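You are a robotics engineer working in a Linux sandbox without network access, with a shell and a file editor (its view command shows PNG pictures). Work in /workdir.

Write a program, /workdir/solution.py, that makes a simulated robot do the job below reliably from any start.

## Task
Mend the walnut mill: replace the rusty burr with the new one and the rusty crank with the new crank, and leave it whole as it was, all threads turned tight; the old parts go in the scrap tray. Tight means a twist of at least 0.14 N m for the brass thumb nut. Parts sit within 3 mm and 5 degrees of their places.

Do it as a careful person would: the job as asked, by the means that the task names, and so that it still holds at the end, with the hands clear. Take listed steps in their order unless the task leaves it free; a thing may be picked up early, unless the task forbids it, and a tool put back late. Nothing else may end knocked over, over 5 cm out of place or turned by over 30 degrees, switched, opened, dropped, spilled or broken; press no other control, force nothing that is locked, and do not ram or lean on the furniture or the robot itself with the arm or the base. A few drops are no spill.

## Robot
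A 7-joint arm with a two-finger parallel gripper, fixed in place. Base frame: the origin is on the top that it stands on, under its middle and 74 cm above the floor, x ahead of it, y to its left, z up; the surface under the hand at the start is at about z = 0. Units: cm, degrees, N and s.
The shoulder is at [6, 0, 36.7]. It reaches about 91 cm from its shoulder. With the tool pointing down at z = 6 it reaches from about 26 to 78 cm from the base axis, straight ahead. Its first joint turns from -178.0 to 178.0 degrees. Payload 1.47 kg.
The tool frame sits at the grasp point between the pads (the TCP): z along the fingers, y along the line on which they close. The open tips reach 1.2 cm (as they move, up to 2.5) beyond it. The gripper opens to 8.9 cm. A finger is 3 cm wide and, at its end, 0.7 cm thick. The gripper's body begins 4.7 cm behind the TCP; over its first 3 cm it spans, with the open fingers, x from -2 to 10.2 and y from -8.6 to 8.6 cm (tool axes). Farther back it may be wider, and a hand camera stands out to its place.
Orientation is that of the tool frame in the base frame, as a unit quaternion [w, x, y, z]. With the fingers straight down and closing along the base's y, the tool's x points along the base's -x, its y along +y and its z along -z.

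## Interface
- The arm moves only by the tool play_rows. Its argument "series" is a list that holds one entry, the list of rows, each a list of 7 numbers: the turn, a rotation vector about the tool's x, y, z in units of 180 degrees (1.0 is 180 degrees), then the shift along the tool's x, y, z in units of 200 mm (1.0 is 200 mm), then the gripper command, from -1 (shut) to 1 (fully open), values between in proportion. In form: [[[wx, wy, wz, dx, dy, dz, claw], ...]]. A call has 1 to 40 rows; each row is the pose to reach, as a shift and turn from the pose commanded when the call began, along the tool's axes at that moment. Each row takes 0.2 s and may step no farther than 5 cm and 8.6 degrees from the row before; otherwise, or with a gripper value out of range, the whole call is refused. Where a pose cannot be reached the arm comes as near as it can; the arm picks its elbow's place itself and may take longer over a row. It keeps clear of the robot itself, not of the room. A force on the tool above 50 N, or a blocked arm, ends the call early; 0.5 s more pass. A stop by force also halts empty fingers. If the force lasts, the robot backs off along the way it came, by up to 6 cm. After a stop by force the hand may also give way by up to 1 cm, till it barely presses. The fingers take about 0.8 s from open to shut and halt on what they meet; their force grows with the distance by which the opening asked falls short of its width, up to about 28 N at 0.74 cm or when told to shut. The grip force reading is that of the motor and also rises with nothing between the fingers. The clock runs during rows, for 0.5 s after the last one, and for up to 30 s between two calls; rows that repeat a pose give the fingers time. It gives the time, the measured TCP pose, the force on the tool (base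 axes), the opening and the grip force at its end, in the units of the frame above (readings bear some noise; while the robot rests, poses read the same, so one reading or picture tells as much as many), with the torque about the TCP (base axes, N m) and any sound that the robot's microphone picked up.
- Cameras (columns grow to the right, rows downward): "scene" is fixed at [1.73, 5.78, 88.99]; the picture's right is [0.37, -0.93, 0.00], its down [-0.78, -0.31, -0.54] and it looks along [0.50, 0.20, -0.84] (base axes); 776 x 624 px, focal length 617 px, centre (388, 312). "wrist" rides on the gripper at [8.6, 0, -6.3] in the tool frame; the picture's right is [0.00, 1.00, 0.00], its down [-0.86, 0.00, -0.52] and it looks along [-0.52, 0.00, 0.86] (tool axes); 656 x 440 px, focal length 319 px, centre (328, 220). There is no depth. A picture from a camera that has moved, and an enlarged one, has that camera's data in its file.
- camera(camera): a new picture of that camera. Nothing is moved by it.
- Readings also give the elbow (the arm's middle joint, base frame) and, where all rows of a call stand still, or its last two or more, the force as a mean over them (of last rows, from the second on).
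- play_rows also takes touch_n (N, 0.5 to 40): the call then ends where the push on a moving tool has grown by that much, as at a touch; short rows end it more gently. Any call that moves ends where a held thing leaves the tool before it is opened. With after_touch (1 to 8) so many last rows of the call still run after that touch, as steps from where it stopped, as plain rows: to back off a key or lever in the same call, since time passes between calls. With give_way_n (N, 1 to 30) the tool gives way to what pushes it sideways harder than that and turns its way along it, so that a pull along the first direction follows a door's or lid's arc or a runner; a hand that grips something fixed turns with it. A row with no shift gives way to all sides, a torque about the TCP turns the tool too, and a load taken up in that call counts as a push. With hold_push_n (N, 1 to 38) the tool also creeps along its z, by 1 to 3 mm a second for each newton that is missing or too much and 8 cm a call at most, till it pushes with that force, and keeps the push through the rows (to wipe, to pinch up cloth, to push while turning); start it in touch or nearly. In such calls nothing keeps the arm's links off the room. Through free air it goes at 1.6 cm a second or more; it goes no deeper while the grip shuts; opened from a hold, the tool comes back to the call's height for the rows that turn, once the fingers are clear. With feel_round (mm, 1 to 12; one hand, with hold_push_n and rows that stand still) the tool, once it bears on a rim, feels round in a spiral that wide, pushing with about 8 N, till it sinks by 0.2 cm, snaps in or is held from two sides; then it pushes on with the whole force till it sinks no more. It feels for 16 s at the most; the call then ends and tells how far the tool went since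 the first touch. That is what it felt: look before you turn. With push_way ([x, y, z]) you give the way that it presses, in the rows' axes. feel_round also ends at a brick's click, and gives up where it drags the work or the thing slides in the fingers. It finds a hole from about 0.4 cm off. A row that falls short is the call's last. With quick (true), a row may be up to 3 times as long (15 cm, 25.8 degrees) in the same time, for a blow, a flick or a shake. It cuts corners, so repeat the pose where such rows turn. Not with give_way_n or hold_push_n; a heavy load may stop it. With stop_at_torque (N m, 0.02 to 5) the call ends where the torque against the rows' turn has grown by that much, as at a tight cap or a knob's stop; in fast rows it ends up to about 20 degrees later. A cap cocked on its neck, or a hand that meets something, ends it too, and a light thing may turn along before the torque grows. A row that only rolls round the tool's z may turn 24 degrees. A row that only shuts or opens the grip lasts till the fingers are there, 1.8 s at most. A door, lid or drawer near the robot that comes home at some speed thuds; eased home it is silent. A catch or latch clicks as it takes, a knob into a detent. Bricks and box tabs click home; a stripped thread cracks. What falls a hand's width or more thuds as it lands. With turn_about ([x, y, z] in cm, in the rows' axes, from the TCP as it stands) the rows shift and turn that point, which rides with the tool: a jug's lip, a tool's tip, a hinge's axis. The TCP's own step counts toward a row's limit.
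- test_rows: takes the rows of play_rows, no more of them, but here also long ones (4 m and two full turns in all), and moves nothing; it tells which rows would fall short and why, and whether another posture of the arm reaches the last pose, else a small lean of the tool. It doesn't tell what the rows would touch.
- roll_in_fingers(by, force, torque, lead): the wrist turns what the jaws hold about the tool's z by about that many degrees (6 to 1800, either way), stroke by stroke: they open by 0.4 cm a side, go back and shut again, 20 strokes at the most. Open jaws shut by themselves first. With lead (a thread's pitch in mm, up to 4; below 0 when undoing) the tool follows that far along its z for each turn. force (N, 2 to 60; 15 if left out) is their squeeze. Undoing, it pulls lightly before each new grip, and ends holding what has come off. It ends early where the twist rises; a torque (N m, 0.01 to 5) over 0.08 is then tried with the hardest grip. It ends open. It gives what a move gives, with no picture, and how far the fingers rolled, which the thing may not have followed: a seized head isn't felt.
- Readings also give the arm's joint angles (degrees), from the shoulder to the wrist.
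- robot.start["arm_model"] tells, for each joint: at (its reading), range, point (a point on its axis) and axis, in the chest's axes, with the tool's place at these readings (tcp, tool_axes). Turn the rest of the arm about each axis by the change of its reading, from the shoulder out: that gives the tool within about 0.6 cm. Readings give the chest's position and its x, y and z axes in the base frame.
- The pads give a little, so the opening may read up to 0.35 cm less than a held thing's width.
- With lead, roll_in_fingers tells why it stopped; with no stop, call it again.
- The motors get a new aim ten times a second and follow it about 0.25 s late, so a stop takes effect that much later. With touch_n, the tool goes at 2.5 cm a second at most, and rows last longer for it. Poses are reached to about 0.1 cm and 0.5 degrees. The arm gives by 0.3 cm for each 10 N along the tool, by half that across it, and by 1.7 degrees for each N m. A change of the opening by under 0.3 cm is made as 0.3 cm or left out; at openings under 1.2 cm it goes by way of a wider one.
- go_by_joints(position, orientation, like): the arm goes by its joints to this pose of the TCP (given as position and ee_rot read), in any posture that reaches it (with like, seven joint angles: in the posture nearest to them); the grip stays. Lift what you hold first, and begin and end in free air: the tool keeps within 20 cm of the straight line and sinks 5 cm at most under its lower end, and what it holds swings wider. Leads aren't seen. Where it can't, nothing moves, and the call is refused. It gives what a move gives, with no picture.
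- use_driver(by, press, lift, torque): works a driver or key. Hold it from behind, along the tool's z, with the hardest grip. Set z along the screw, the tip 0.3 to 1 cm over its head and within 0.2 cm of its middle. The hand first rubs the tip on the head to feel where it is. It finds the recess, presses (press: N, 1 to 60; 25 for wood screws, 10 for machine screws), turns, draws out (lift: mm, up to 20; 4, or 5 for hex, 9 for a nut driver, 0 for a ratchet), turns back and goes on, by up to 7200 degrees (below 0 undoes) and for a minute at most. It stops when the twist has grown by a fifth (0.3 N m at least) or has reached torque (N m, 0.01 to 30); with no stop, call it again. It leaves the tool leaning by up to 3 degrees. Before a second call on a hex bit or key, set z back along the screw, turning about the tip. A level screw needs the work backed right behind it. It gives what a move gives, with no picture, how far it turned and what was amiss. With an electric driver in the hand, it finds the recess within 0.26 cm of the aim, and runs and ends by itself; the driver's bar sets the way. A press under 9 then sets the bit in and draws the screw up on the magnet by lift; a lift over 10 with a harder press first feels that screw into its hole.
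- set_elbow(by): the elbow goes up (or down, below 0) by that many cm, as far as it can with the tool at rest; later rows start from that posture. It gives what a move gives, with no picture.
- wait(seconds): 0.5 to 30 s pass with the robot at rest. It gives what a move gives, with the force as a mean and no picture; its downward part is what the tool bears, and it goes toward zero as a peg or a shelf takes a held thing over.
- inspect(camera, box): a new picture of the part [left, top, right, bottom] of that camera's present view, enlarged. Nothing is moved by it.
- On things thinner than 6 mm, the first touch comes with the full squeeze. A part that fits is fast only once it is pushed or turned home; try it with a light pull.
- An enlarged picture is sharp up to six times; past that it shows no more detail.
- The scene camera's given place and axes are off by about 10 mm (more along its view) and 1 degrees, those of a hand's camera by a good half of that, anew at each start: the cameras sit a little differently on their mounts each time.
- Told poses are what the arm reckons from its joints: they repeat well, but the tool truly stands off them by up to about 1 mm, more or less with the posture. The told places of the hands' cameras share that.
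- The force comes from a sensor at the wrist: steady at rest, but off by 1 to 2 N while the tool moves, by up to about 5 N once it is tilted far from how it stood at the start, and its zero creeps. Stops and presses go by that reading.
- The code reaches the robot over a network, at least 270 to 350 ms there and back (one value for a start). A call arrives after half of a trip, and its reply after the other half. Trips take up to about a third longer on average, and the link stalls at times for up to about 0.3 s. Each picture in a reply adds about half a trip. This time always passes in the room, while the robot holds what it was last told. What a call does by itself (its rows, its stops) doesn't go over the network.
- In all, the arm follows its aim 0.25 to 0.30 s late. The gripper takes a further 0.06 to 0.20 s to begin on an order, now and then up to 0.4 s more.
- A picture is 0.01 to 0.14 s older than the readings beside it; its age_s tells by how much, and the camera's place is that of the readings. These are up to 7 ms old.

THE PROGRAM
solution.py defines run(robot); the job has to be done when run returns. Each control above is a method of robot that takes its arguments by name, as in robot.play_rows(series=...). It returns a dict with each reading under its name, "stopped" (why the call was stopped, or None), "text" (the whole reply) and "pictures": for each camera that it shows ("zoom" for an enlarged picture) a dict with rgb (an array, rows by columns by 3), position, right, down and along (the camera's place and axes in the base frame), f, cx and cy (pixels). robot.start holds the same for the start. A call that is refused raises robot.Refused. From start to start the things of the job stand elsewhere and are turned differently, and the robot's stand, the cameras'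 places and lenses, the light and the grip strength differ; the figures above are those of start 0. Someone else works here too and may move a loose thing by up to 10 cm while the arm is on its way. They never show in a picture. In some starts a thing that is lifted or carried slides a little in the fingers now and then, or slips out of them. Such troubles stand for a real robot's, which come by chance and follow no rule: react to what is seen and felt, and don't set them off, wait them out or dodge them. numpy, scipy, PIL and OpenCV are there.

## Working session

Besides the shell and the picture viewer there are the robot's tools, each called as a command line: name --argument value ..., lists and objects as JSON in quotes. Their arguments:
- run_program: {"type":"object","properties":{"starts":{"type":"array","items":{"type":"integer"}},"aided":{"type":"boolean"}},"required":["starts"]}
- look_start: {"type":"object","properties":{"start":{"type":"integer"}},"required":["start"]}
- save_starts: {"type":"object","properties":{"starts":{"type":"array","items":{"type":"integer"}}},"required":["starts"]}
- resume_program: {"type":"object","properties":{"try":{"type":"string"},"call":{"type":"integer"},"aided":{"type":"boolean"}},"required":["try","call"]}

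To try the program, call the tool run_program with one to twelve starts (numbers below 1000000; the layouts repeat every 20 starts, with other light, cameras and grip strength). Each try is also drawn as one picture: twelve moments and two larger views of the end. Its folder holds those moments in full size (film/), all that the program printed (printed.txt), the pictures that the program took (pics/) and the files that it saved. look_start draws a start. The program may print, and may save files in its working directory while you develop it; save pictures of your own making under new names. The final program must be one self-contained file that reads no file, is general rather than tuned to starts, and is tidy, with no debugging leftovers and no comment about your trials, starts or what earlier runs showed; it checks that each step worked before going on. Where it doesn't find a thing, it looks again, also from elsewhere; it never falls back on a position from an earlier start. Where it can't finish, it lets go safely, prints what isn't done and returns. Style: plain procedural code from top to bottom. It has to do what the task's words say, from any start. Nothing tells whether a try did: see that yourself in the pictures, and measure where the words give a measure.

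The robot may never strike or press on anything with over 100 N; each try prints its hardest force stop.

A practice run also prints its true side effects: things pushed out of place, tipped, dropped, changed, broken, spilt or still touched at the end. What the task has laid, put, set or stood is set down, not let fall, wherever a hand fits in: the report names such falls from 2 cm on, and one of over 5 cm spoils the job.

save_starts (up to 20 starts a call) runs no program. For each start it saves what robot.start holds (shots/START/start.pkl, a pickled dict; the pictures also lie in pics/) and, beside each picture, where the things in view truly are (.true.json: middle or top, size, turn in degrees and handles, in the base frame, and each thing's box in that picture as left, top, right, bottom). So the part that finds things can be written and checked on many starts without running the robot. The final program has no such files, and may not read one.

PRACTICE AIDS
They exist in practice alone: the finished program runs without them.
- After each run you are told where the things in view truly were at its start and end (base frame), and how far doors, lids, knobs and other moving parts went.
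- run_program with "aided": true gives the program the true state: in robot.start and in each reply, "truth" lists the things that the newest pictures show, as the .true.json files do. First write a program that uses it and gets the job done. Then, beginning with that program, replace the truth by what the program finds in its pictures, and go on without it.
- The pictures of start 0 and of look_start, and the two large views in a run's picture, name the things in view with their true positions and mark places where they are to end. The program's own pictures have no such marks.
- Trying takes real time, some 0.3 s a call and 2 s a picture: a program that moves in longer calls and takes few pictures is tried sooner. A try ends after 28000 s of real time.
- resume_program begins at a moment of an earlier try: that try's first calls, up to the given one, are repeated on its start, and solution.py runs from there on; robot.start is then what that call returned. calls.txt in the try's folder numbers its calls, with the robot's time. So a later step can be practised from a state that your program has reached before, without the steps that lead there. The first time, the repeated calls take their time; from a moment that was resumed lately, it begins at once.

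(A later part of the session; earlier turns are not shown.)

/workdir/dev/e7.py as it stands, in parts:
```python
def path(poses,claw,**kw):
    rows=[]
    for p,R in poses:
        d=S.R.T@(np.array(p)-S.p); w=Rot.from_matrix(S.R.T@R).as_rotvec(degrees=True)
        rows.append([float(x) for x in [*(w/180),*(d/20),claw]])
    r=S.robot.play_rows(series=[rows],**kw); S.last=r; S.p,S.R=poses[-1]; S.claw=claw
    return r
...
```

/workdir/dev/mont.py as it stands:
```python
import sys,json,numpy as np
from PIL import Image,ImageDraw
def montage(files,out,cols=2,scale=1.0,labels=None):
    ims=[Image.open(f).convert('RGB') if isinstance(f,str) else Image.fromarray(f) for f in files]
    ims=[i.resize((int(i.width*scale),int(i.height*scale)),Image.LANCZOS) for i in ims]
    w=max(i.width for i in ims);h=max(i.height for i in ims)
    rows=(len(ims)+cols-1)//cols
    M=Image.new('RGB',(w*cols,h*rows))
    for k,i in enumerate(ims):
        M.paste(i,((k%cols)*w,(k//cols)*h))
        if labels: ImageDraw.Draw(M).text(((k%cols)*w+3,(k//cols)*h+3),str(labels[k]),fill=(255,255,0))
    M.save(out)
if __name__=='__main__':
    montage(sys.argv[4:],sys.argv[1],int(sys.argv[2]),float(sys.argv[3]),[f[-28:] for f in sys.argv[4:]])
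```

run_program --starts '[0,3,8,16]' --aided true

```text
start 0: the program ran to its end; ended at 46 s after 33 calls; force stops 0; side effects: none; picture: runs/039_start0/film.png
truly, at the start (base frame, cm): new burr middle [46.4, 11.4, 4.4], turned -16.0 degrees; enamel hopper middle [54.5, 23.3, 9.8], turned -135.0 degrees; new crank middle [26.6, 6.7, 2.3], turned 126.0 degrees; brass thumb nut middle [54.5, 23.3, 15.3], turned -135.0 degrees; rusty burr middle [54.5, 23.3, 9.9], turned -135.0 degrees; rusty crank middle [51.5, 20.4, 15.5], turned -135.0 degrees; scrap top [72.1, 43.8, 0.4], turned -135.0 degrees; leaflet middle [59.8, -1.3, 13.3], turned -130.0 degrees
truly, at the end (base frame, cm): new burr middle [46.4, 11.4, 4.4], turned -16.0 degrees; enamel hopper middle [54.5, 23.3, 9.8], turned -135.0 degrees; new crank middle [26.6, 6.7, 2.3], turned 126.0 degrees; brass thumb nut middle [54.5, 23.3, 15.3], turned -135.0 degrees; rusty burr middle [54.5, 23.3, 9.9], turned -135.0 degrees; rusty crank middle [51.5, 20.4, 15.5], turned -135.0 degrees; scrap top [72.1, 43.8, 0.4], turned -135.0 degrees; leaflet middle [59.8, -1.3, 13.3], turned -130.0 degrees
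unfold t 6.7 p [44.04 22.06 44.91] err [-0.02 -0.02 -0.09] 0.3 F [0.0, 0.2, 0.8] gap 8.89 q [0, -34, 25, 136, 23, 46, -17] 
nut t 36.8 p [54.47 23.27 31.96] err [-0.03 -0.03 -0.04] 0.3 F [0.2, -0.2, -0.1] gap 8.89 q [28, 13, -2, 102, 1, 65, 109] 
new burr t 41.8 p [46.36 11.45 32.02] err [-0.04  0.05  0.02] 0.3 F [-0.2, -0.3, 0.5] gap 8.89 q [25, -22, -10, 147, -6, 35, 4] 
new crank t 44.5 p [34.52  9.24 31.98] err [-0.01 -0.04 -0.02] 0.1 F [0.2, -0.3, 1.0] gap 8.89 q [24, -53, -6, 165, -7, 48, 5] 
{'new burr': ([46.4, 11.4, 4.4], [4.4, 4.2, 8.7], -16.0), 'enamel hopper': ([54.5, 23.3, 9.8], [10.7, 10.7, 5.6], -135.0), 'new crank': ([26.6, 6.7, 2.3], [10.9, 2.8, 4.5], 126.0), 'brass thumb nut': ([54.5, 23.3, 15.3], [3.0, 3.0, 1.9], -135.0), 'rusty burr': ([54.5, 23.3, 9.9], [4.4, 4.2, 8.7], -135.0), 'rusty crank': ([51.5, 20.4, 15.5], [10.9, 2.8, 4.5], -135.0), 'scrap': ([72.1, 43.8, 0.4], [18.4, 13.4], -135.0), 'leaflet': ([59.8, -1.3, 13.3], [42.0, 19.3, 26.5], -130.0), 'scrap tray': ([72.1, 43.8, 1.4], [19.0, 14.0, 2.8], -135.0)}

start 3: the program ran to its end; ended at 47 s after 33 calls; force stops 0; side effects: none; picture: runs/039_start3/film.png
truly, at the start (base frame, cm): new burr middle [30.5, 23.1, 4.4], turned 180.0 degrees; enamel hopper middle [17.0, 45.0, 9.8], turned -90.0 degrees; new crank middle [8.8, 46.7, 2.3], turned 93.0 degrees; brass thumb nut middle [17.0, 45.0, 15.3], turned -90.0 degrees; rusty burr middle [17.0, 45.0, 9.9], turned -90.0 degrees; rusty crank middle [17.0, 40.9, 15.5], turned -90.0 degrees; scrap top [15.0, 72.0, 0.4], turned -90.0 degrees
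truly, at the end (base frame, cm): new burr middle [30.5, 23.1, 4.4], turned 180.0 degrees; enamel hopper middle [17.0, 45.0, 9.8], turned -90.0 degrees; new crank middle [8.8, 46.7, 2.3], turned 93.0 degrees; brass thumb nut middle [17.0, 45.0, 15.3], turned -90.0 degrees; rusty burr middle [17.0, 45.0, 9.9], turned -90.0 degrees; rusty crank middle [17.0, 40.9, 15.5], turned -90.0 degrees; scrap top [15.0, 72.0, 0.4], turned -90.0 degrees; scrap tray middle [15.0, 72.0, 1.4], turned -90.0 degrees; leaflet middle [44.5, 54.5, 13.3], turned -107.0 degrees
unfold t 6.4 p [16.19 42.81 44.95] err [-0.03  0.01 -0.05] 0.2 F [0.1, -0.3, -0.3] gap 8.88 q [46, -34, 25, 136, 23, 46, -17] 
nut t 37.4 p [16.96 44.96 32.04] err [-0.04 -0.04  0.04] 0.2 F [-0.1, 0.1, -0.3] gap 8.88 q [72, -1, 4, 119, 0, 62, 110] 
new burr t 41.9 p [30.45 23.08 31.98] err [-0.05 -0.02 -0.02] 0.2 F [-0.1, 0.3, -0.5] gap 8.88 q [63, -44, -19, 160, -21, 44, 16] 
new crank t 46.0 p [ 8.71 46.7  31.98] err [-0.09  0.   -0.02] 0.2 F [-0.1, -0.4, -0.4] gap 8.88 q [95, -12, -8, 138, -3, 34, 3] 
{'new burr': ([30.5, 23.1, 4.4], [4.4, 4.2, 8.7], 180.0), 'enamel hopper': ([17.0, 45.0, 9.8], [10.7, 10.7, 5.6], -90.0), 'new crank': ([8.8, 46.7, 2.3], [10.9, 2.8, 4.5], 93.0), 'brass thumb nut': ([17.0, 45.0, 15.3], [3.0, 3.0, 1.9], -90.0), 'rusty burr': ([17.0, 45.0, 9.9], [4.4, 4.2, 8.7], -90.0), 'rusty crank': ([17.0, 40.9, 15.5], [10.9, 2.8, 4.5], -90.0), 'scrap': ([15.0, 72.0, 0.4], [18.4, 13.4], -90.0), 'leaflet': ([44.5, 54.5, 13.3], [42.0, 19.3, 26.5], -107.0), 'scrap tray': ([15.0, 72.0, 1.4], [19.0, 14.0, 2.8], -90.0)}

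start 8: the program ran to its end; ended at 48 s after 33 calls; force stops 0; side effects: none; picture: runs/039_start8/film.png
truly, at the start (base frame, cm): new burr middle [21.7, -2.9, 4.4], turned -40.0 degrees; enamel hopper middle [50.0, -7.0, 9.8], turned 180.0 degrees; new crank middle [29.4, -5.5, 2.3], turned 80.0 degrees; brass thumb nut middle [50.0, -7.0, 15.3], turned -180.0 degrees; rusty burr middle [50.0, -7.0, 9.9], turned 180.0 degrees; rusty crank middle [45.9, -7.0, 15.5], turned -180.0 degrees; scrap top [77.0, -5.0, 0.4], turned 180.0 degrees; leaflet middle [41.1, -41.0, 13.3], turned 175.0 degrees
truly, at the end (base frame, cm): new burr middle [21.7, -2.9, 4.4], turned -40.0 degrees; enamel hopper middle [50.0, -7.0, 9.8], turned 180.0 degrees; new crank middle [29.4, -5.5, 2.3], turned 80.0 degrees; brass thumb nut middle [50.0, -7.0, 15.3], turned -180.0 degrees; rusty burr middle [50.0, -7.0, 9.9], turned 180.0 degrees; rusty crank middle [45.9, -7.0, 15.5], turned -180.0 degrees; scrap top [77.0, -5.0, 0.4], turned 180.0 degrees; leaflet middle [41.1, -41.0, 13.3], turned 175.0 degrees
unfold t 8.5 p [49.91  2.66 45.  ] err [-0.01  0.04  0.  ] 0.3 F [0.3, 0.9, -1.6] gap 8.89 q [-30, -35, 27, 136, 26, 46, -19] 
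nut t 39.6 p [49.97 -7.01 31.96] err [-0.03 -0.01 -0.04] 0.2 F [0.3, -0.2, 0.1] gap 8.89 q [-7, -4, -2, 123, 0, 61, 110] 
new burr t 44.6 p [35.48 -5.4  31.98] err [-0.02  0.05 -0.02] 0.3 F [0.6, 0.6, -1.1] gap 8.89 q [1, -53, -11, 165, -13, 49, 10] 
new crank t 46.9 p [35.17 -6.87 31.98] err [-0.03 -0.01 -0.02] 0.4 F [0.7, 0.8, -1.1] gap 8.89 q [-2, -54, -12, 165, -14, 49, 10] 
{'new burr': ([21.7, -2.9, 4.4], [4.4, 4.2, 8.7], -40.0), 'enamel hopper': ([50.0, -7.0, 9.8], [10.7, 10.7, 5.6], 180.0), 'new crank': ([29.4, -5.5, 2.3], [10.9, 2.8, 4.5], 80.0), 'brass thumb nut': ([50.0, -7.0, 15.3], [3.0, 3.0, 1.9], -180.0), 'rusty burr': ([50.0, -7.0, 9.9], [4.4, 4.2, 8.7], 180.0), 'rusty crank': ([45.9, -7.0, 15.5], [10.9, 2.8, 4.5], -180.0), 'scrap': ([77.0, -5.0, 0.4], [18.4, 13.4], 180.0), 'leaflet': ([41.1, -41.0, 13.3], [42.0, 19.3, 26.5], 175.0), 'scrap tray': ([77.0, -5.0, 1.4], [19.0, 14.0, 2.8], 180.0)}

start 16: the program ran to its end; ended at 45 s after 33 calls; force stops 0; side effects: none; picture: runs/039_start16/film.png
truly, at the start (base frame, cm): new burr middle [74.6, 16.1, 4.4], turned 176.0 degrees; enamel hopper middle [50.0, 27.0, 9.8], turned 0.0 degrees; new crank middle [38.7, 25.9, 2.3], turned -106.0 degrees; brass thumb nut middle [50.0, 27.0, 15.3], turned 0.0 degrees; rusty burr middle [50.0, 27.0, 9.9], turned 0.0 degrees; rusty crank middle [54.1, 27.0, 15.5], turned 0.0 degrees; scrap top [23.0, 25.0, 0.4], turned 0.0 degrees; scrap tray middle [23.0, 25.0, 1.4], turned 0.0 degrees
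truly, at the end (base frame, cm): new burr middle [74.6, 16.1, 4.4], turned 176.0 degrees; enamel hopper middle [50.0, 27.0, 9.8], turned 0.0 degrees; new crank middle [38.7, 25.9, 2.3], turned -106.0 degrees; brass thumb nut middle [50.0, 27.0, 15.3], turned 0.0 degrees; rusty burr middle [50.0, 27.0, 9.9], turned 0.0 degrees; rusty crank middle [54.1, 27.0, 15.5], turned 0.0 degrees; scrap top [23.0, 25.0, 0.4], turned 0.0 degrees; scrap tray middle [23.0, 25.0, 1.4], turned 0.0 degrees; leaflet middle [51.9, 57.3, 13.3], turned 1.0 degrees
unfold t 5.9 p [45.41 19.58 44.95] err [ 0.01 -0.   -0.05] 0.1 F [-0.3, 0.2, -0.2] gap 8.88 q [-5, -34, 26, 136, 24, 46, -18] 
nut t 35.6 p [49.96 26.97 31.99] err [-0.04 -0.03 -0.01] 0.3 F [0.3, -0.4, -0.3] gap 8.88 q [26, 9, 6, 107, -1, 64, 110] 
new burr t 40.4 p [66.35 14.23 32.  ] err [-0.01  0.06  0.  ] 0.2 F [0.2, 0.1, -0.2] gap 8.88 q [6, 16, 8, 105, -3, 39, 2] 
new crank t 44.1 p [38.69 25.91 31.96] err [-0.01  0.01 -0.04] 0.1 F [0.2, 0.0, -0.1] gap 8.88 q [21, -24, 17, 147, 12, 36, -8] 
{'new burr': ([74.6, 16.1, 4.4], [4.4, 4.2, 8.7], 176.0), 'enamel hopper': ([50.0, 27.0, 9.8], [10.7, 10.7, 5.6], 0.0), 'new crank': ([38.7, 25.9, 2.3], [10.9, 2.8, 4.5], -106.0), 'brass thumb nut': ([50.0, 27.0, 15.3], [3.0, 3.0, 1.9], 0.0), 'rusty burr': ([50.0, 27.0, 9.9], [4.4, 4.2, 8.7], 0.0), 'rusty crank': ([54.1, 27.0, 15.5], [10.9, 2.8, 4.5], 0.0), 'scrap': ([23.0, 25.0, 0.4], [18.4, 13.4], 0.0), 'scrap tray': ([23.0, 25.0, 1.4], [19.0, 14.0, 2.8], 0.0), 'leaflet': ([51.9, 57.3, 13.3], [42.0, 19.3, 26.5], 1.0)}
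```

```bash
cd /workdir; ls runs/039_start0/pics | grep png | tr '\n' ' '; python3 dev/mont.py dev/m0.png 3 0.9 runs/039_start0/pics/0{05,09,13}_wrist.png runs/039_start8/pics/0{05,09,13}_wrist.png runs/039_start16/pics/0{05,09,13}_wrist.png
```

```text
000_scene.png 000_wrist.png 006_wrist.png 008_wrist.png 011_wrist.png 013_wrist.png 015_wrist.png 016_scene.png 018_wrist.png 019_zoom.png 022_zoom.png 024_zoom.png 027_zoom.png 029_zoom.png 032_zoom.png 034_wrist.png 036_zoom.png 038_wrist.png 039_zoom.png Traceback (most recent call last):
  File "/workdir/dev/mont.py", line 14, in <module>
    montage(sys.argv[4:],sys.argv[1],int(sys.argv[2]),float(sys.argv[3]),[f[-28:] for f in sys.argv[4:]])
    ~~~~~~~^^^^^^^^^^^^^^^^^^^^^^^^^^^^^^^^^^^^^^^^^^^^^^^^^^^^^^^^^^^^^^^^^^^^^^^^^^^^^^^^^^^^^^^^^^^^^^
  File "/workdir/dev/mont.py", line 4, in montage
    ims=[Image.open(f).convert('RGB') if isinstance(f,str) else Image.fromarray(f) for f in files]
         ~~~~~~~~~~^^^
    fp = builtins.open(filename, "rb")
FileNotFoundError: [Errno 2] No such file or directory: 'runs/039_start0/pics/005_wrist.png'
```

View /workdir/dev/m0.png

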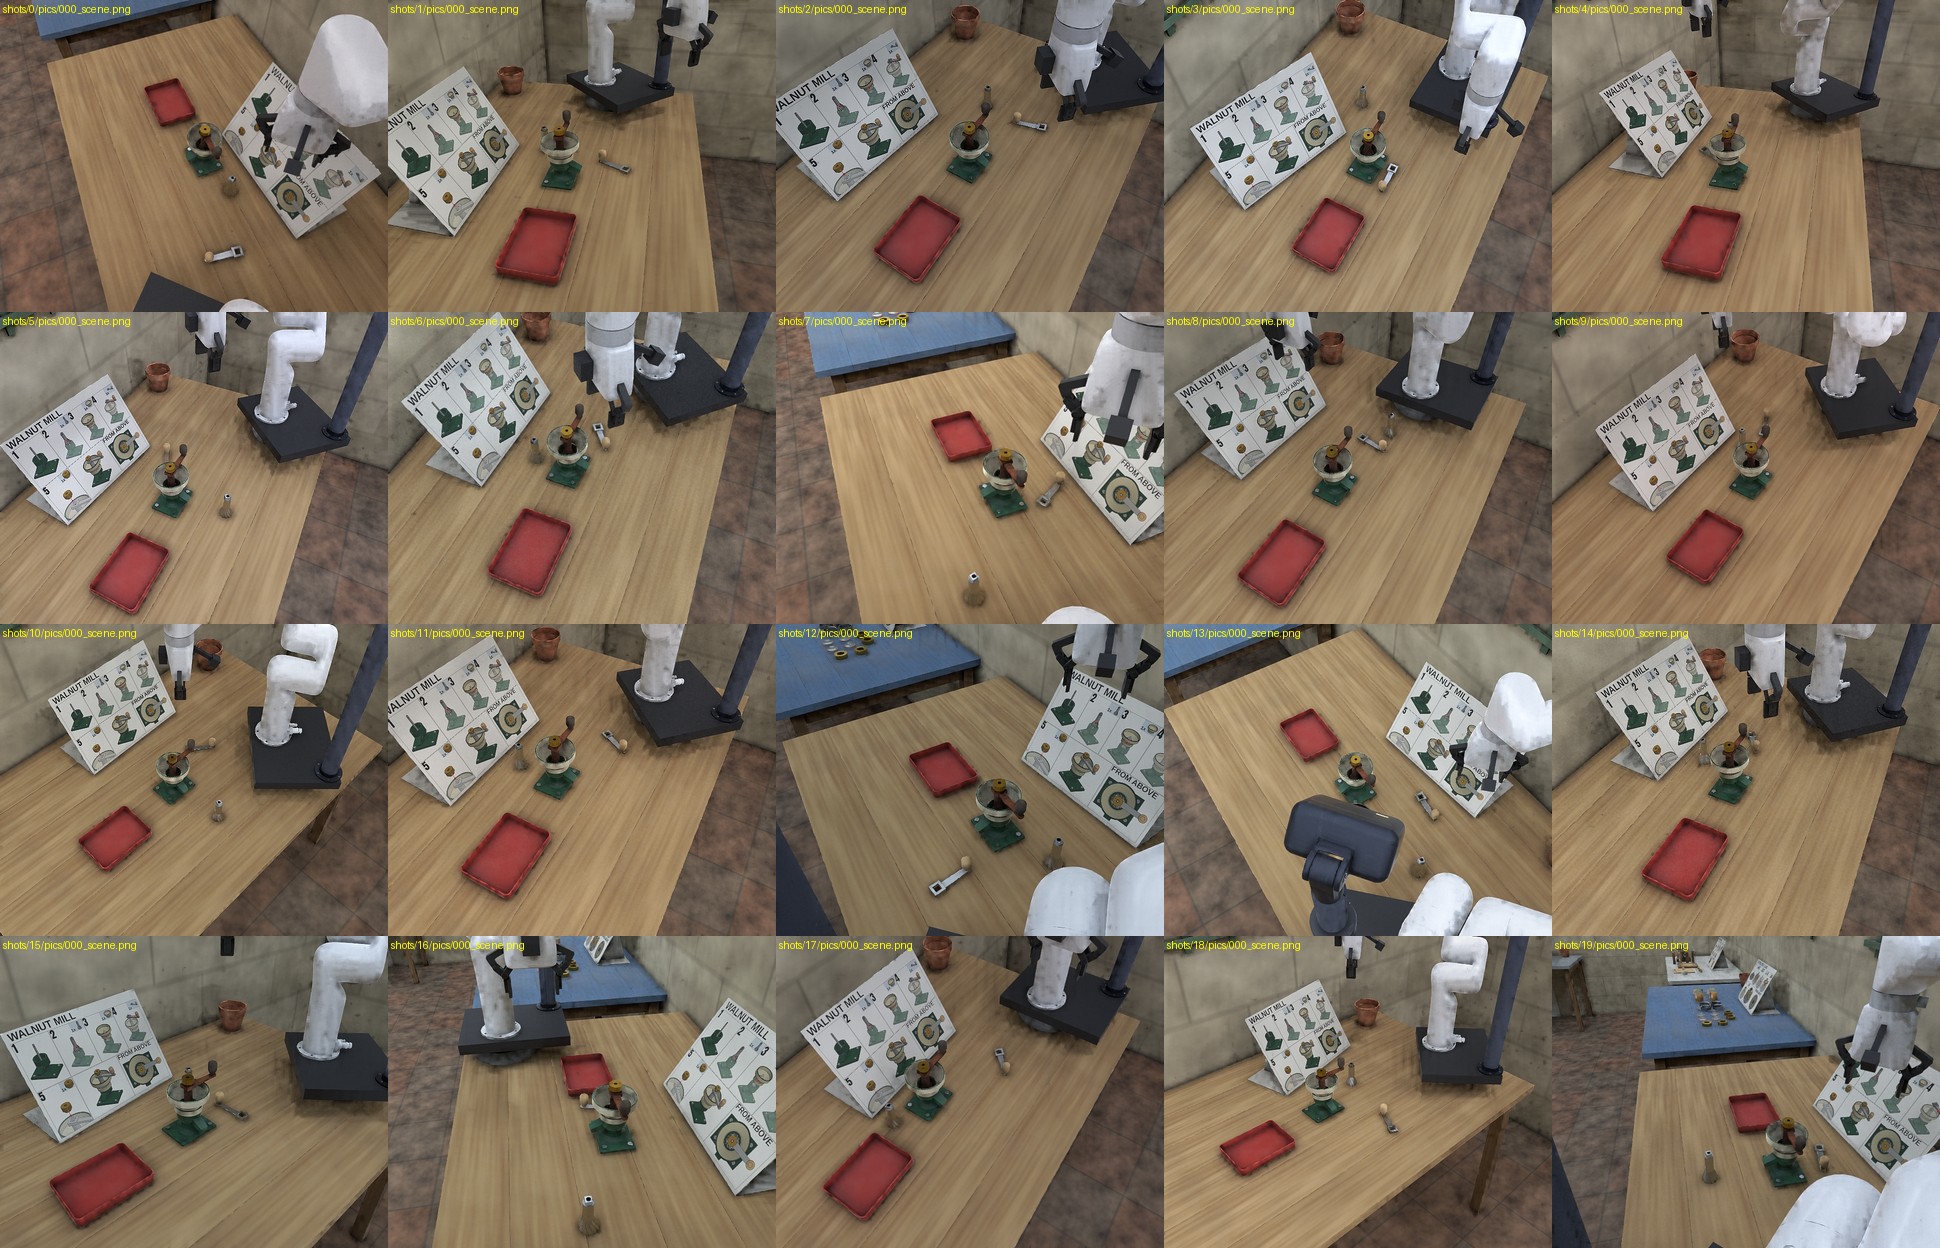

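```bash
cd /workdir; cat > dev/ld.py <<'EOF'
import pickle,cv2,numpy as np,sys,glob
sys.path.insert(0,'/workdir/dev')
from mont import montage
def load(run):
    L=pickle.load(open(f'/workdir/runs/{run}/log.pkl','rb'))
    for e in L:
        e['pic']['rgb']=cv2.imdecode(e['png'],1)
        for k in ('position','right','down','along'): e['pic'][k]=np.array(e['pic'][k],float)
    return L
def truths(L):
    T={}
    for e in L:
        for t in e['truth'] or []: T.setdefault(t['name'],t)
    return T
if __name__=='__main__':
    cols,scale,names=int(sys.argv[1]),float(sys.argv[2]),sys.argv[3].split(',')
    ims=[];lab=[]
    for r in sys.argv[4:]:
        r=r.rstrip('/').split('/')[-1]
        for e in load(r):
            if e['name'] in names: ims.append(e['pic']['rgb']); lab.append(r+' '+e['name'])
    montage(ims,'/workdir/dev/m1.png',cols,scale,lab)
EOF
python3 dev/ld.py 3 0.9 row-16,row0,row16 039_start0 039_start8 039_start16
```

```text
(no output)
```

View /workdir/dev/m1.png

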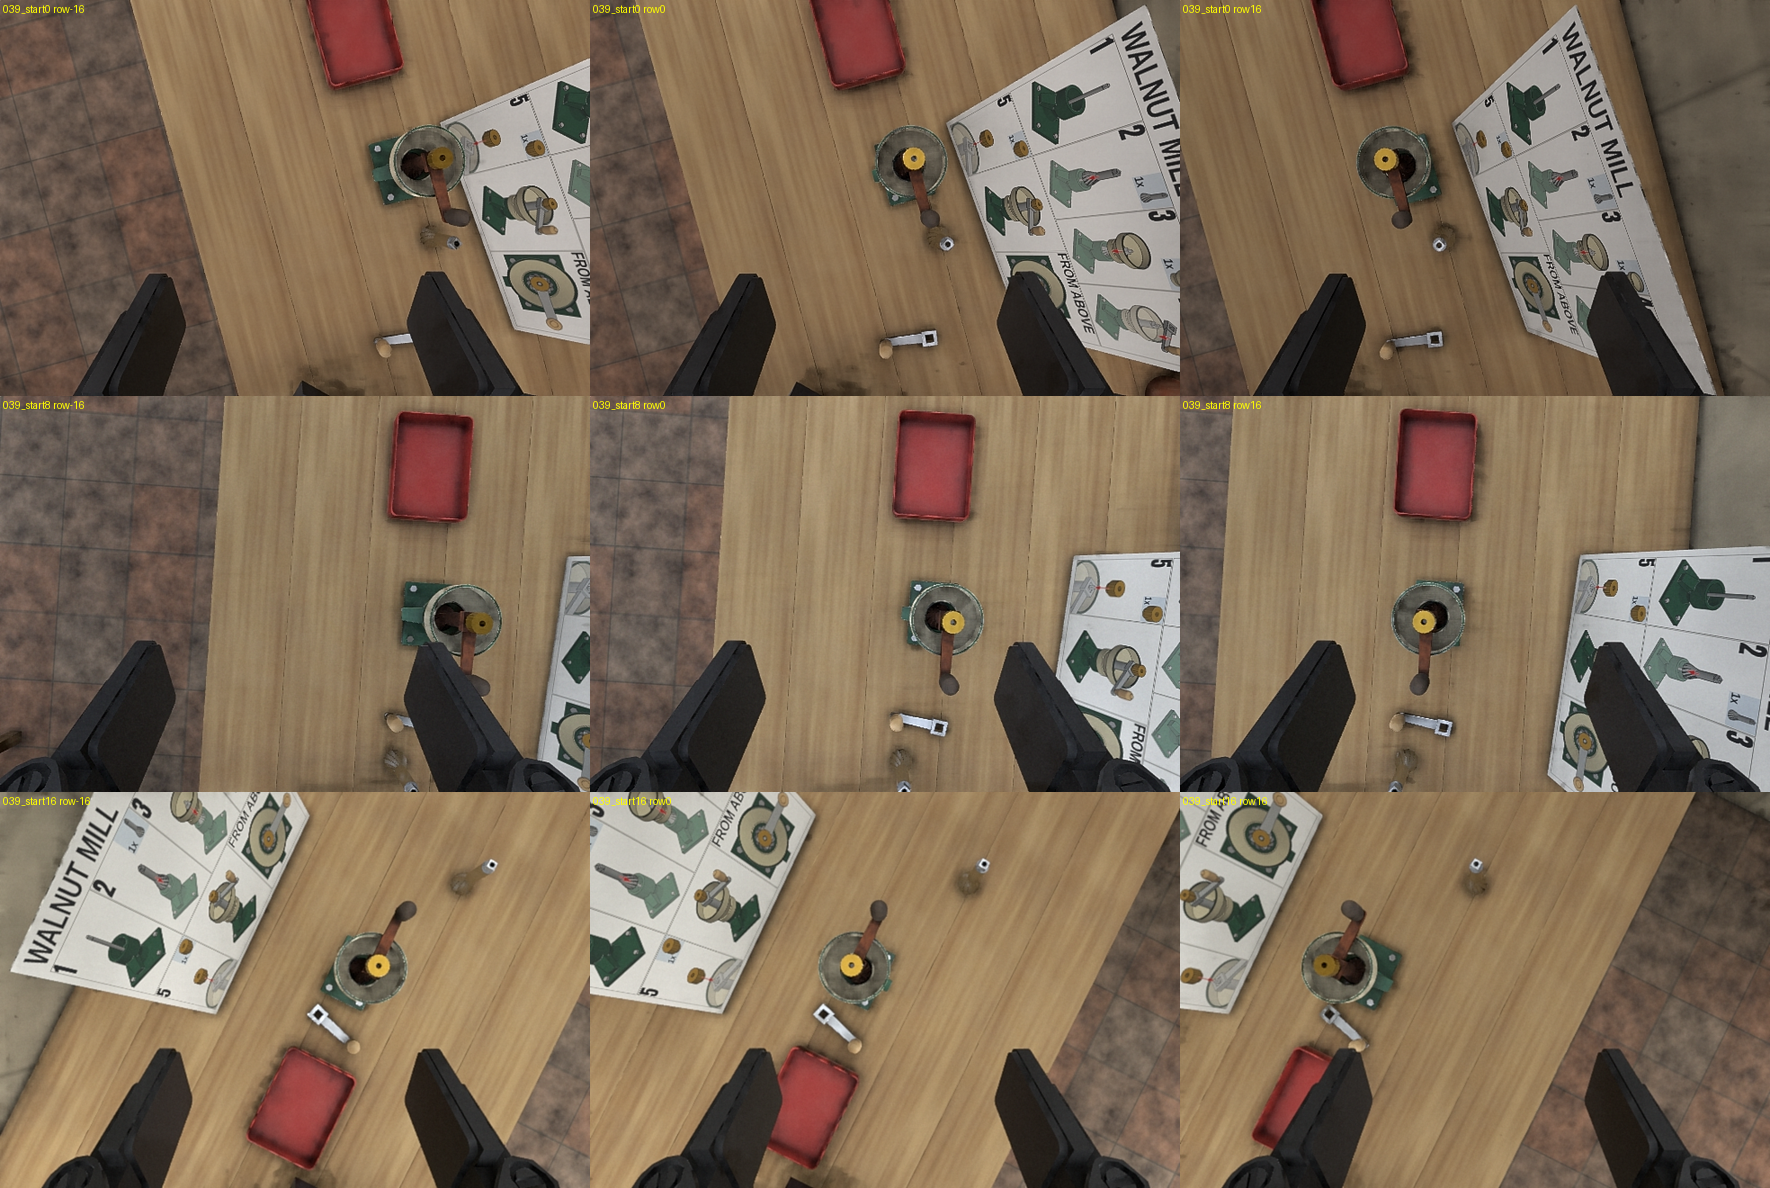

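```bash
cd /workdir && ls && ls dev runs && cat dev/p1.py
```

```text
dev
pics
runs
shots
solution.py
start0
dev:
dbg.py
e1.py
e2.py
e3.py
e4.py
e5.py
e6.py
e7.py
e8.py
kin.py
ld.py
lib0.py
m0.png
m1.png
mont.py
p1.py

runs:
002_start15
003_start15
004_start15
005_start15
006_start15
007_start15
008_start15
009_start15
010_start15
011_start15
012_start15
013_start15
014_start15
015_start15
016_start15
017_start15
018_start15
019_start15
020_start15
021_start15
022_start15
023_start15
024_start15
025_start15
026_start15
027_start15
028_start15
029_start15
030_start15
031_start15
032_start15
033_start15
034_start15
035_start15
036_start15
037_start15
038_start15
039_start0
039_start16
039_start3
039_start8
import types

import cv2
import numpy as np
from scipy import ndimage, optimize, spatial
from scipy.spatial.transform import Rotation

# Lengths are in cm and angles in degrees, in the base frame.
UP = np.array([0.0, 0.0, 1.0])
SHOULDER = np.array([6.0, 0.0, 36.7])
MAX_TURN = 160          # hand yaw either side of straight out, within the last joint's range

S = types.SimpleNamespace()


class Trouble(Exception):
    """A step did not work."""


class Dropped(Trouble):
    """The held part left the fingers."""


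# ---------------------------------------------------------------- geometry

def wrap(angle, period=360):
    return (angle + period / 2) % period - period / 2


def spin(axis, angle):
    return Rotation.from_rotvec(np.asarray(axis, float) * angle, degrees=True).as_matrix()


def way(yaw):
    return np.array([np.cos(np.radians(yaw)), np.sin(np.radians(yaw)), 0.0])


def bearing(v):
    return float(np.degrees(np.arctan2(v[1], v[0])))


def at(p, z):
    return np.array([p[0], p[1], z], float)


def apart(a, b):
    return float(np.hypot(a[0] - b[0], a[1] - b[1]))


def hand(yaw, pitch=0.0):
    """Fingers down, camera side towards yaw; pitch tips the fingers towards the camera side."""
    return spin(UP, yaw) @ np.diag([1.0, -1.0, -1.0]) @ spin([0, 1, 0], pitch)


def tip_length(gap):
    """How far the finger tips reach beyond the TCP at this opening."""
    return float(np.sqrt(5.5 ** 2 - (gap / 2 - 0.9) ** 2) - 3.0)


def polar(p, R):
    """A pose as radius, azimuth, height, hand turn and lean about the shoulder's axis."""
    azimuth = bearing(p - SHOULDER)
    local = spin(UP, -azimuth) @ R
    axis = np.cross(-UP, local[:, 2])
    lean = axis / max(np.linalg.norm(axis), 1e-9) * np.degrees(np.arccos(np.clip(-local[2, 2], -1, 1)))
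    turn = bearing(spin(lean, -1) @ local[:, 0])
    return np.array([apart(p, SHOULDER), azimuth, p[2], turn, lean[0], lean[1]])


def unpolar(c):
    return at(SHOULDER + c[0] * way(c[1]), c[2]), spin(UP, c[1]) @ spin([c[4], c[5], 0], 1) @ hand(c[3])


def reach_margin(p, R):
    """Room left before the arm is stretched out or folded up at this pose; below 0 it is out of reach."""
    z = R[:, 2]
    out = p - 24.7 * z - SHOULDER
    radial = at(out, 0) - (at(out, 0) @ z) * z
    span = np.linalg.norm(out - 7.6 * radial / np.linalg.norm(radial))
    return min(63.0 - span, span - 16.0, (MAX_TURN - abs(polar(p, R)[3])) / 3)


# ---------------------------------------------------------------- motion

def pose_of(reply):
    w, x, y, z = reply["ee_rot"]
    return np.array(reply["position"], float), Rotation.from_quat([x, y, z, w]).as_matrix()


def play(poses, gap=None, **options):
    """Moves through the poses, one row each, and keeps track of the commanded pose."""
    if gap is not None:
        S.gap = gap
    claw = float(np.clip(S.gap / 4.45 - 1, -1, 1))
    for first in range(0, len(poses), 40):
        part = poses[first:first + 40]
        rows = [[*map(float, Rotation.from_matrix(S.R.T @ R).as_rotvec() / np.pi),
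                 *map(float, S.R.T @ (p - S.p) / 20), claw] for p, R in part]
        S.reply = S.robot.play_rows(series=[rows], **options)
        start, (S.p, S.R) = S.p, part[-1]
        p, R = pose_of(S.reply)
        line = (S.p - start) / max(np.linalg.norm(S.p - start), 1e-9)
        if S.reply["stopped"]:
            S.p = start + line * ((p - start) @ line)
        if np.linalg.norm(p - S.p) > 0.45 or np.degrees(Rotation.from_matrix(R.T @ S.R).magnitude()) > 1.5:
            S.p, S.R = p, R
        if S.reply["stopped"]:
            break
    return S.reply


def move(p=None, R=None, step=4.0, hold=0, **options):
    """A straight move; hold adds rows at rest."""
    p = S.p if p is None else np.asarray(p, float)
    turn = Rotation.from_matrix(S.R.T @ (S.R if R is None else R)).as_rotvec(degrees=True)
    n = max(1, int(np.ceil(max(np.linalg.norm(p - S.p) / step, np.linalg.norm(turn) / 8))))
    poses = [(S.p + (p - S.p) * k / n, S.R @ spin(turn, k / n)) for k in range(1, n + 1)]
    return play(poses + poses[-1:] * hold, **options)


def swing(p, R, **options):
    """A move round the shoulder's axis that keeps the last joint within its range."""
    a, b = polar(S.p, S.R), polar(p, R)
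    a[3] += 360 * np.round((-S.reply["joint angles"][6] - a[3]) / 360)
    d = b - a
    length = np.linalg.norm([d[0], np.radians(d[1]) * max(a[0], b[0]), d[2]])
    angle = np.hypot(d[1] + d[3], abs(d[1]) * 0.6 + np.hypot(d[4], d[5])) + 0.3 * abs(d[3]) * (np.abs([a[4:], b[4:]]).max() > 1)
    n = max(1, int(np.ceil(max(length / 4, angle / 8))))
    return play([unpolar(a + d * k / n) for k in range(1, n + 1)], **options)


def fingers(gap, hold=0):
    return play([(S.p, S.R)] * (1 + hold), gap=gap)["finger_gap"]


def raise_elbow():
    if abs(S.reply["joint angles"][2]) > 20:
        S.reply = S.robot.set_elbow(by=30)


def unfold(p, R):
    """Brings the arm, high above the table, into the posture with the elbow up."""
    move(at(S.p, p[2]))
    move(p)
    x, y, z, w = Rotation.from_matrix(R).as_quat()
    S.reply = S.robot.go_by_joints(position=p.tolist(), orientation=[w, x, y, z],
                                   like=[bearing(p - SHOULDER), 0, 0, 110, 0, 80, 0])
    S.p, S.R = p, R
```

```bash
cd /workdir && cat dev/dbg.py && echo ------- && cat dev/e1.py && echo ------ && cat dev/ld.py && echo ---- && cat dev/e8.py
```

```text
import pickle
np.set_printoptions(precision=2,suppress=True,linewidth=170)
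LOG=[]
def keep(name,r):
    pic=list(r['pictures'].values())[0]
    LOG.append(dict(name=name,pic={k:v for k,v in pic.items() if k!='rgb'},png=cv2.imencode('.png',np.asarray(pic['rgb']))[1],truth=r.get('truth'),p=pose_of(S.reply)[0],R=pose_of(S.reply)[1],q=S.reply['joint angles'],gap=S.reply['finger_gap']))
    pickle.dump(LOG,open('log.pkl','wb'))
    for t in r.get('truth') or []: S.T[t['name']]=t
    return pic
def snap(name,cam='wrist'): return keep(name,S.robot.camera(camera=cam))
def proj(pic,P):
    d=np.array(P,float)-pic['position']; z=d@pic['along']
    return np.stack([pic['cx']+pic['f']*(d@pic['right'])/z,pic['cy']+pic['f']*(d@pic['down'])/z],-1)
def zoomat(name,P,rad,pic=None,cam='wrist'):
    if pic is None:
        p,R=pose_of(S.reply); pic=dict(position=p+R@[8.59,0,-6.27],right=R[:,1],down=R@[-.8558,0,-.5173],along=R@[-.5173,0,.8558],f=319.4,cx=328,cy=220)
    u=proj(pic,P); z=(np.array(P)-pic['position'])@pic['along']; h=pic['f']*rad/z
    W,H=2*pic['cx'],2*pic['cy']
    box=[max(0,u[0]-h*W/H),max(0,u[1]-h),min(W,u[0]+h*W/H),min(H,u[1]+h)]
    return keep(name,S.robot.inspect(camera=cam,box=[int(round(b)) for b in box]))
def say(tag):
    r=S.reply; p,R=pose_of(r)
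    print(tag,'t',r['time_s'],'p',p,'err',p-S.p,'%.1f'%np.degrees(Rotation.from_matrix(R.T@S.R).magnitude()),'F',r['force'],'gap',r['finger_gap'],'q',np.round(r['joint angles']).astype(int).tolist(),(r['stopped'] or '')[:70])
def begin(robot):
    S.robot=robot; S.reply=robot.start if 'position' in robot.start else robot.wait(seconds=0.5); S.p,S.R=pose_of(S.reply); S.gap=8.9; S.T={}
    for t in robot.start.get('truth') or []: S.T[t['name']]=t
-------
def run(robot):
    begin(robot)
    c=robot.start['pictures']['scene']; p=np.array(c['position']); a=np.array(c['along'])
    aim=p+a*(12-p[2])/a[2]; az=bearing(aim-SHOULDER); r=np.clip(apart(aim,SHOULDER),36,44)
    R=hand(az,31); c0=at(SHOULDER+r*way(az),45)
    unfold(c0,R); say('unfold')
    for k in (-16,-8,0,8,16):
        move(c0+k*R[:,1],hold=1); snap('row%d'%k)
    snap('scene','scene')
    T=S.T; m=at(T['brass thumb nut']['centre'],16.3); az=bearing(m-SHOULDER)
    for z,turn,off in [(32,0,0),(32,110,0),(21,110,0),(21,0,0),(21,-110,0),(32,-110,0)]:
        swing(at(m,z),hand(az+turn)); 
        if turn==0 and z==32: snap('millfull')
        zoomat('nut',m,3.0 if z<25 else 7); 
    say('nut')
    for name in ('new burr','new crank'):
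        t=T[name]; c=np.array(t['centre']); az=bearing(c-SHOULDER); r=apart(c,SHOULDER)
        c[2]=8.7 if 'burr' in name else 1
        rr=np.clip(r,30,62)
        swing(at(SHOULDER+rr*way(az),32),hand(az,20)); say(name)
        snap(name+' full'); zoomat(name,c,4 if 'burr' in name else 7.5)
    print({k:(v.get('centre') or v['top'],v.get('size'),v['yaw']) for k,v in T.items()})
------
import pickle,cv2,numpy as np,sys,glob
sys.path.insert(0,'/workdir/dev')
from mont import montage
def load(run):
    L=pickle.load(open(f'/workdir/runs/{run}/log.pkl','rb'))
    for e in L:
        e['pic']['rgb']=cv2.imdecode(e['png'],1)
        for k in ('position','right','down','along'): e['pic'][k]=np.array(e['pic'][k],float)
    return L
def truths(L):
    T={}
    for e in L:
        for t in e['truth'] or []: T.setdefault(t['name'],t)
    return T
if __name__=='__main__':
    cols,scale,names=int(sys.argv[1]),float(sys.argv[2]),sys.argv[3].split(',')
    ims=[];lab=[]
    for r in sys.argv[4:]:
        r=r.rstrip('/').split('/')[-1]
        for e in load(r):
            if e['name'] in names: ims.append(e['pic']['rgb']); lab.append(r+' '+e['name'])
    montage(ims,'/workdir/dev/m1.png',cols,scale,lab)
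----
def run(robot):
    global p0
    robot.start=robot.wait(seconds=0.5)
    init(robot); S.claw=-1; p0=S.p.copy()
    q(p0+0.3*Z,down(135),hold=2); r=robot.wait(seconds=1); S.F0=np.array(r['mean force'])+Z
    q(*pose(0,0,0)); q(*pose(4,0,0))
    show('pre',q(*pose(9.5,-0.2,0),hold=3))
    show('open',quiet(grip,3.8,hold=3))
    a=9.5; e=np.cos(np.radians(a)); t=np.sin(np.radians(a))
    def P(du,dz): return pose(a,du*e,dz-du*t)
    for push,press,drag in TR:
        q(*P(0,-0.05))
        show('push',q(*P(push,-0.05),step=0.1,hold=3))
        q(*P(0,-0.05),step=0.1)
        if press: q(*P(0,-press),step=0.1); show('drag',q(*P(drag,-press),step=0.1,hold=3))
        o=[]
        for up in (0.1,0.25,0.4):
            r=q(*P(drag,up),step=0.05,hold=3); s=st(); o.append(s and s[1:4])
        robot.wait(seconds=5); s=st()
        print((push,press,drag),o,s)
        if s is None or s[0][2]<14: return
```

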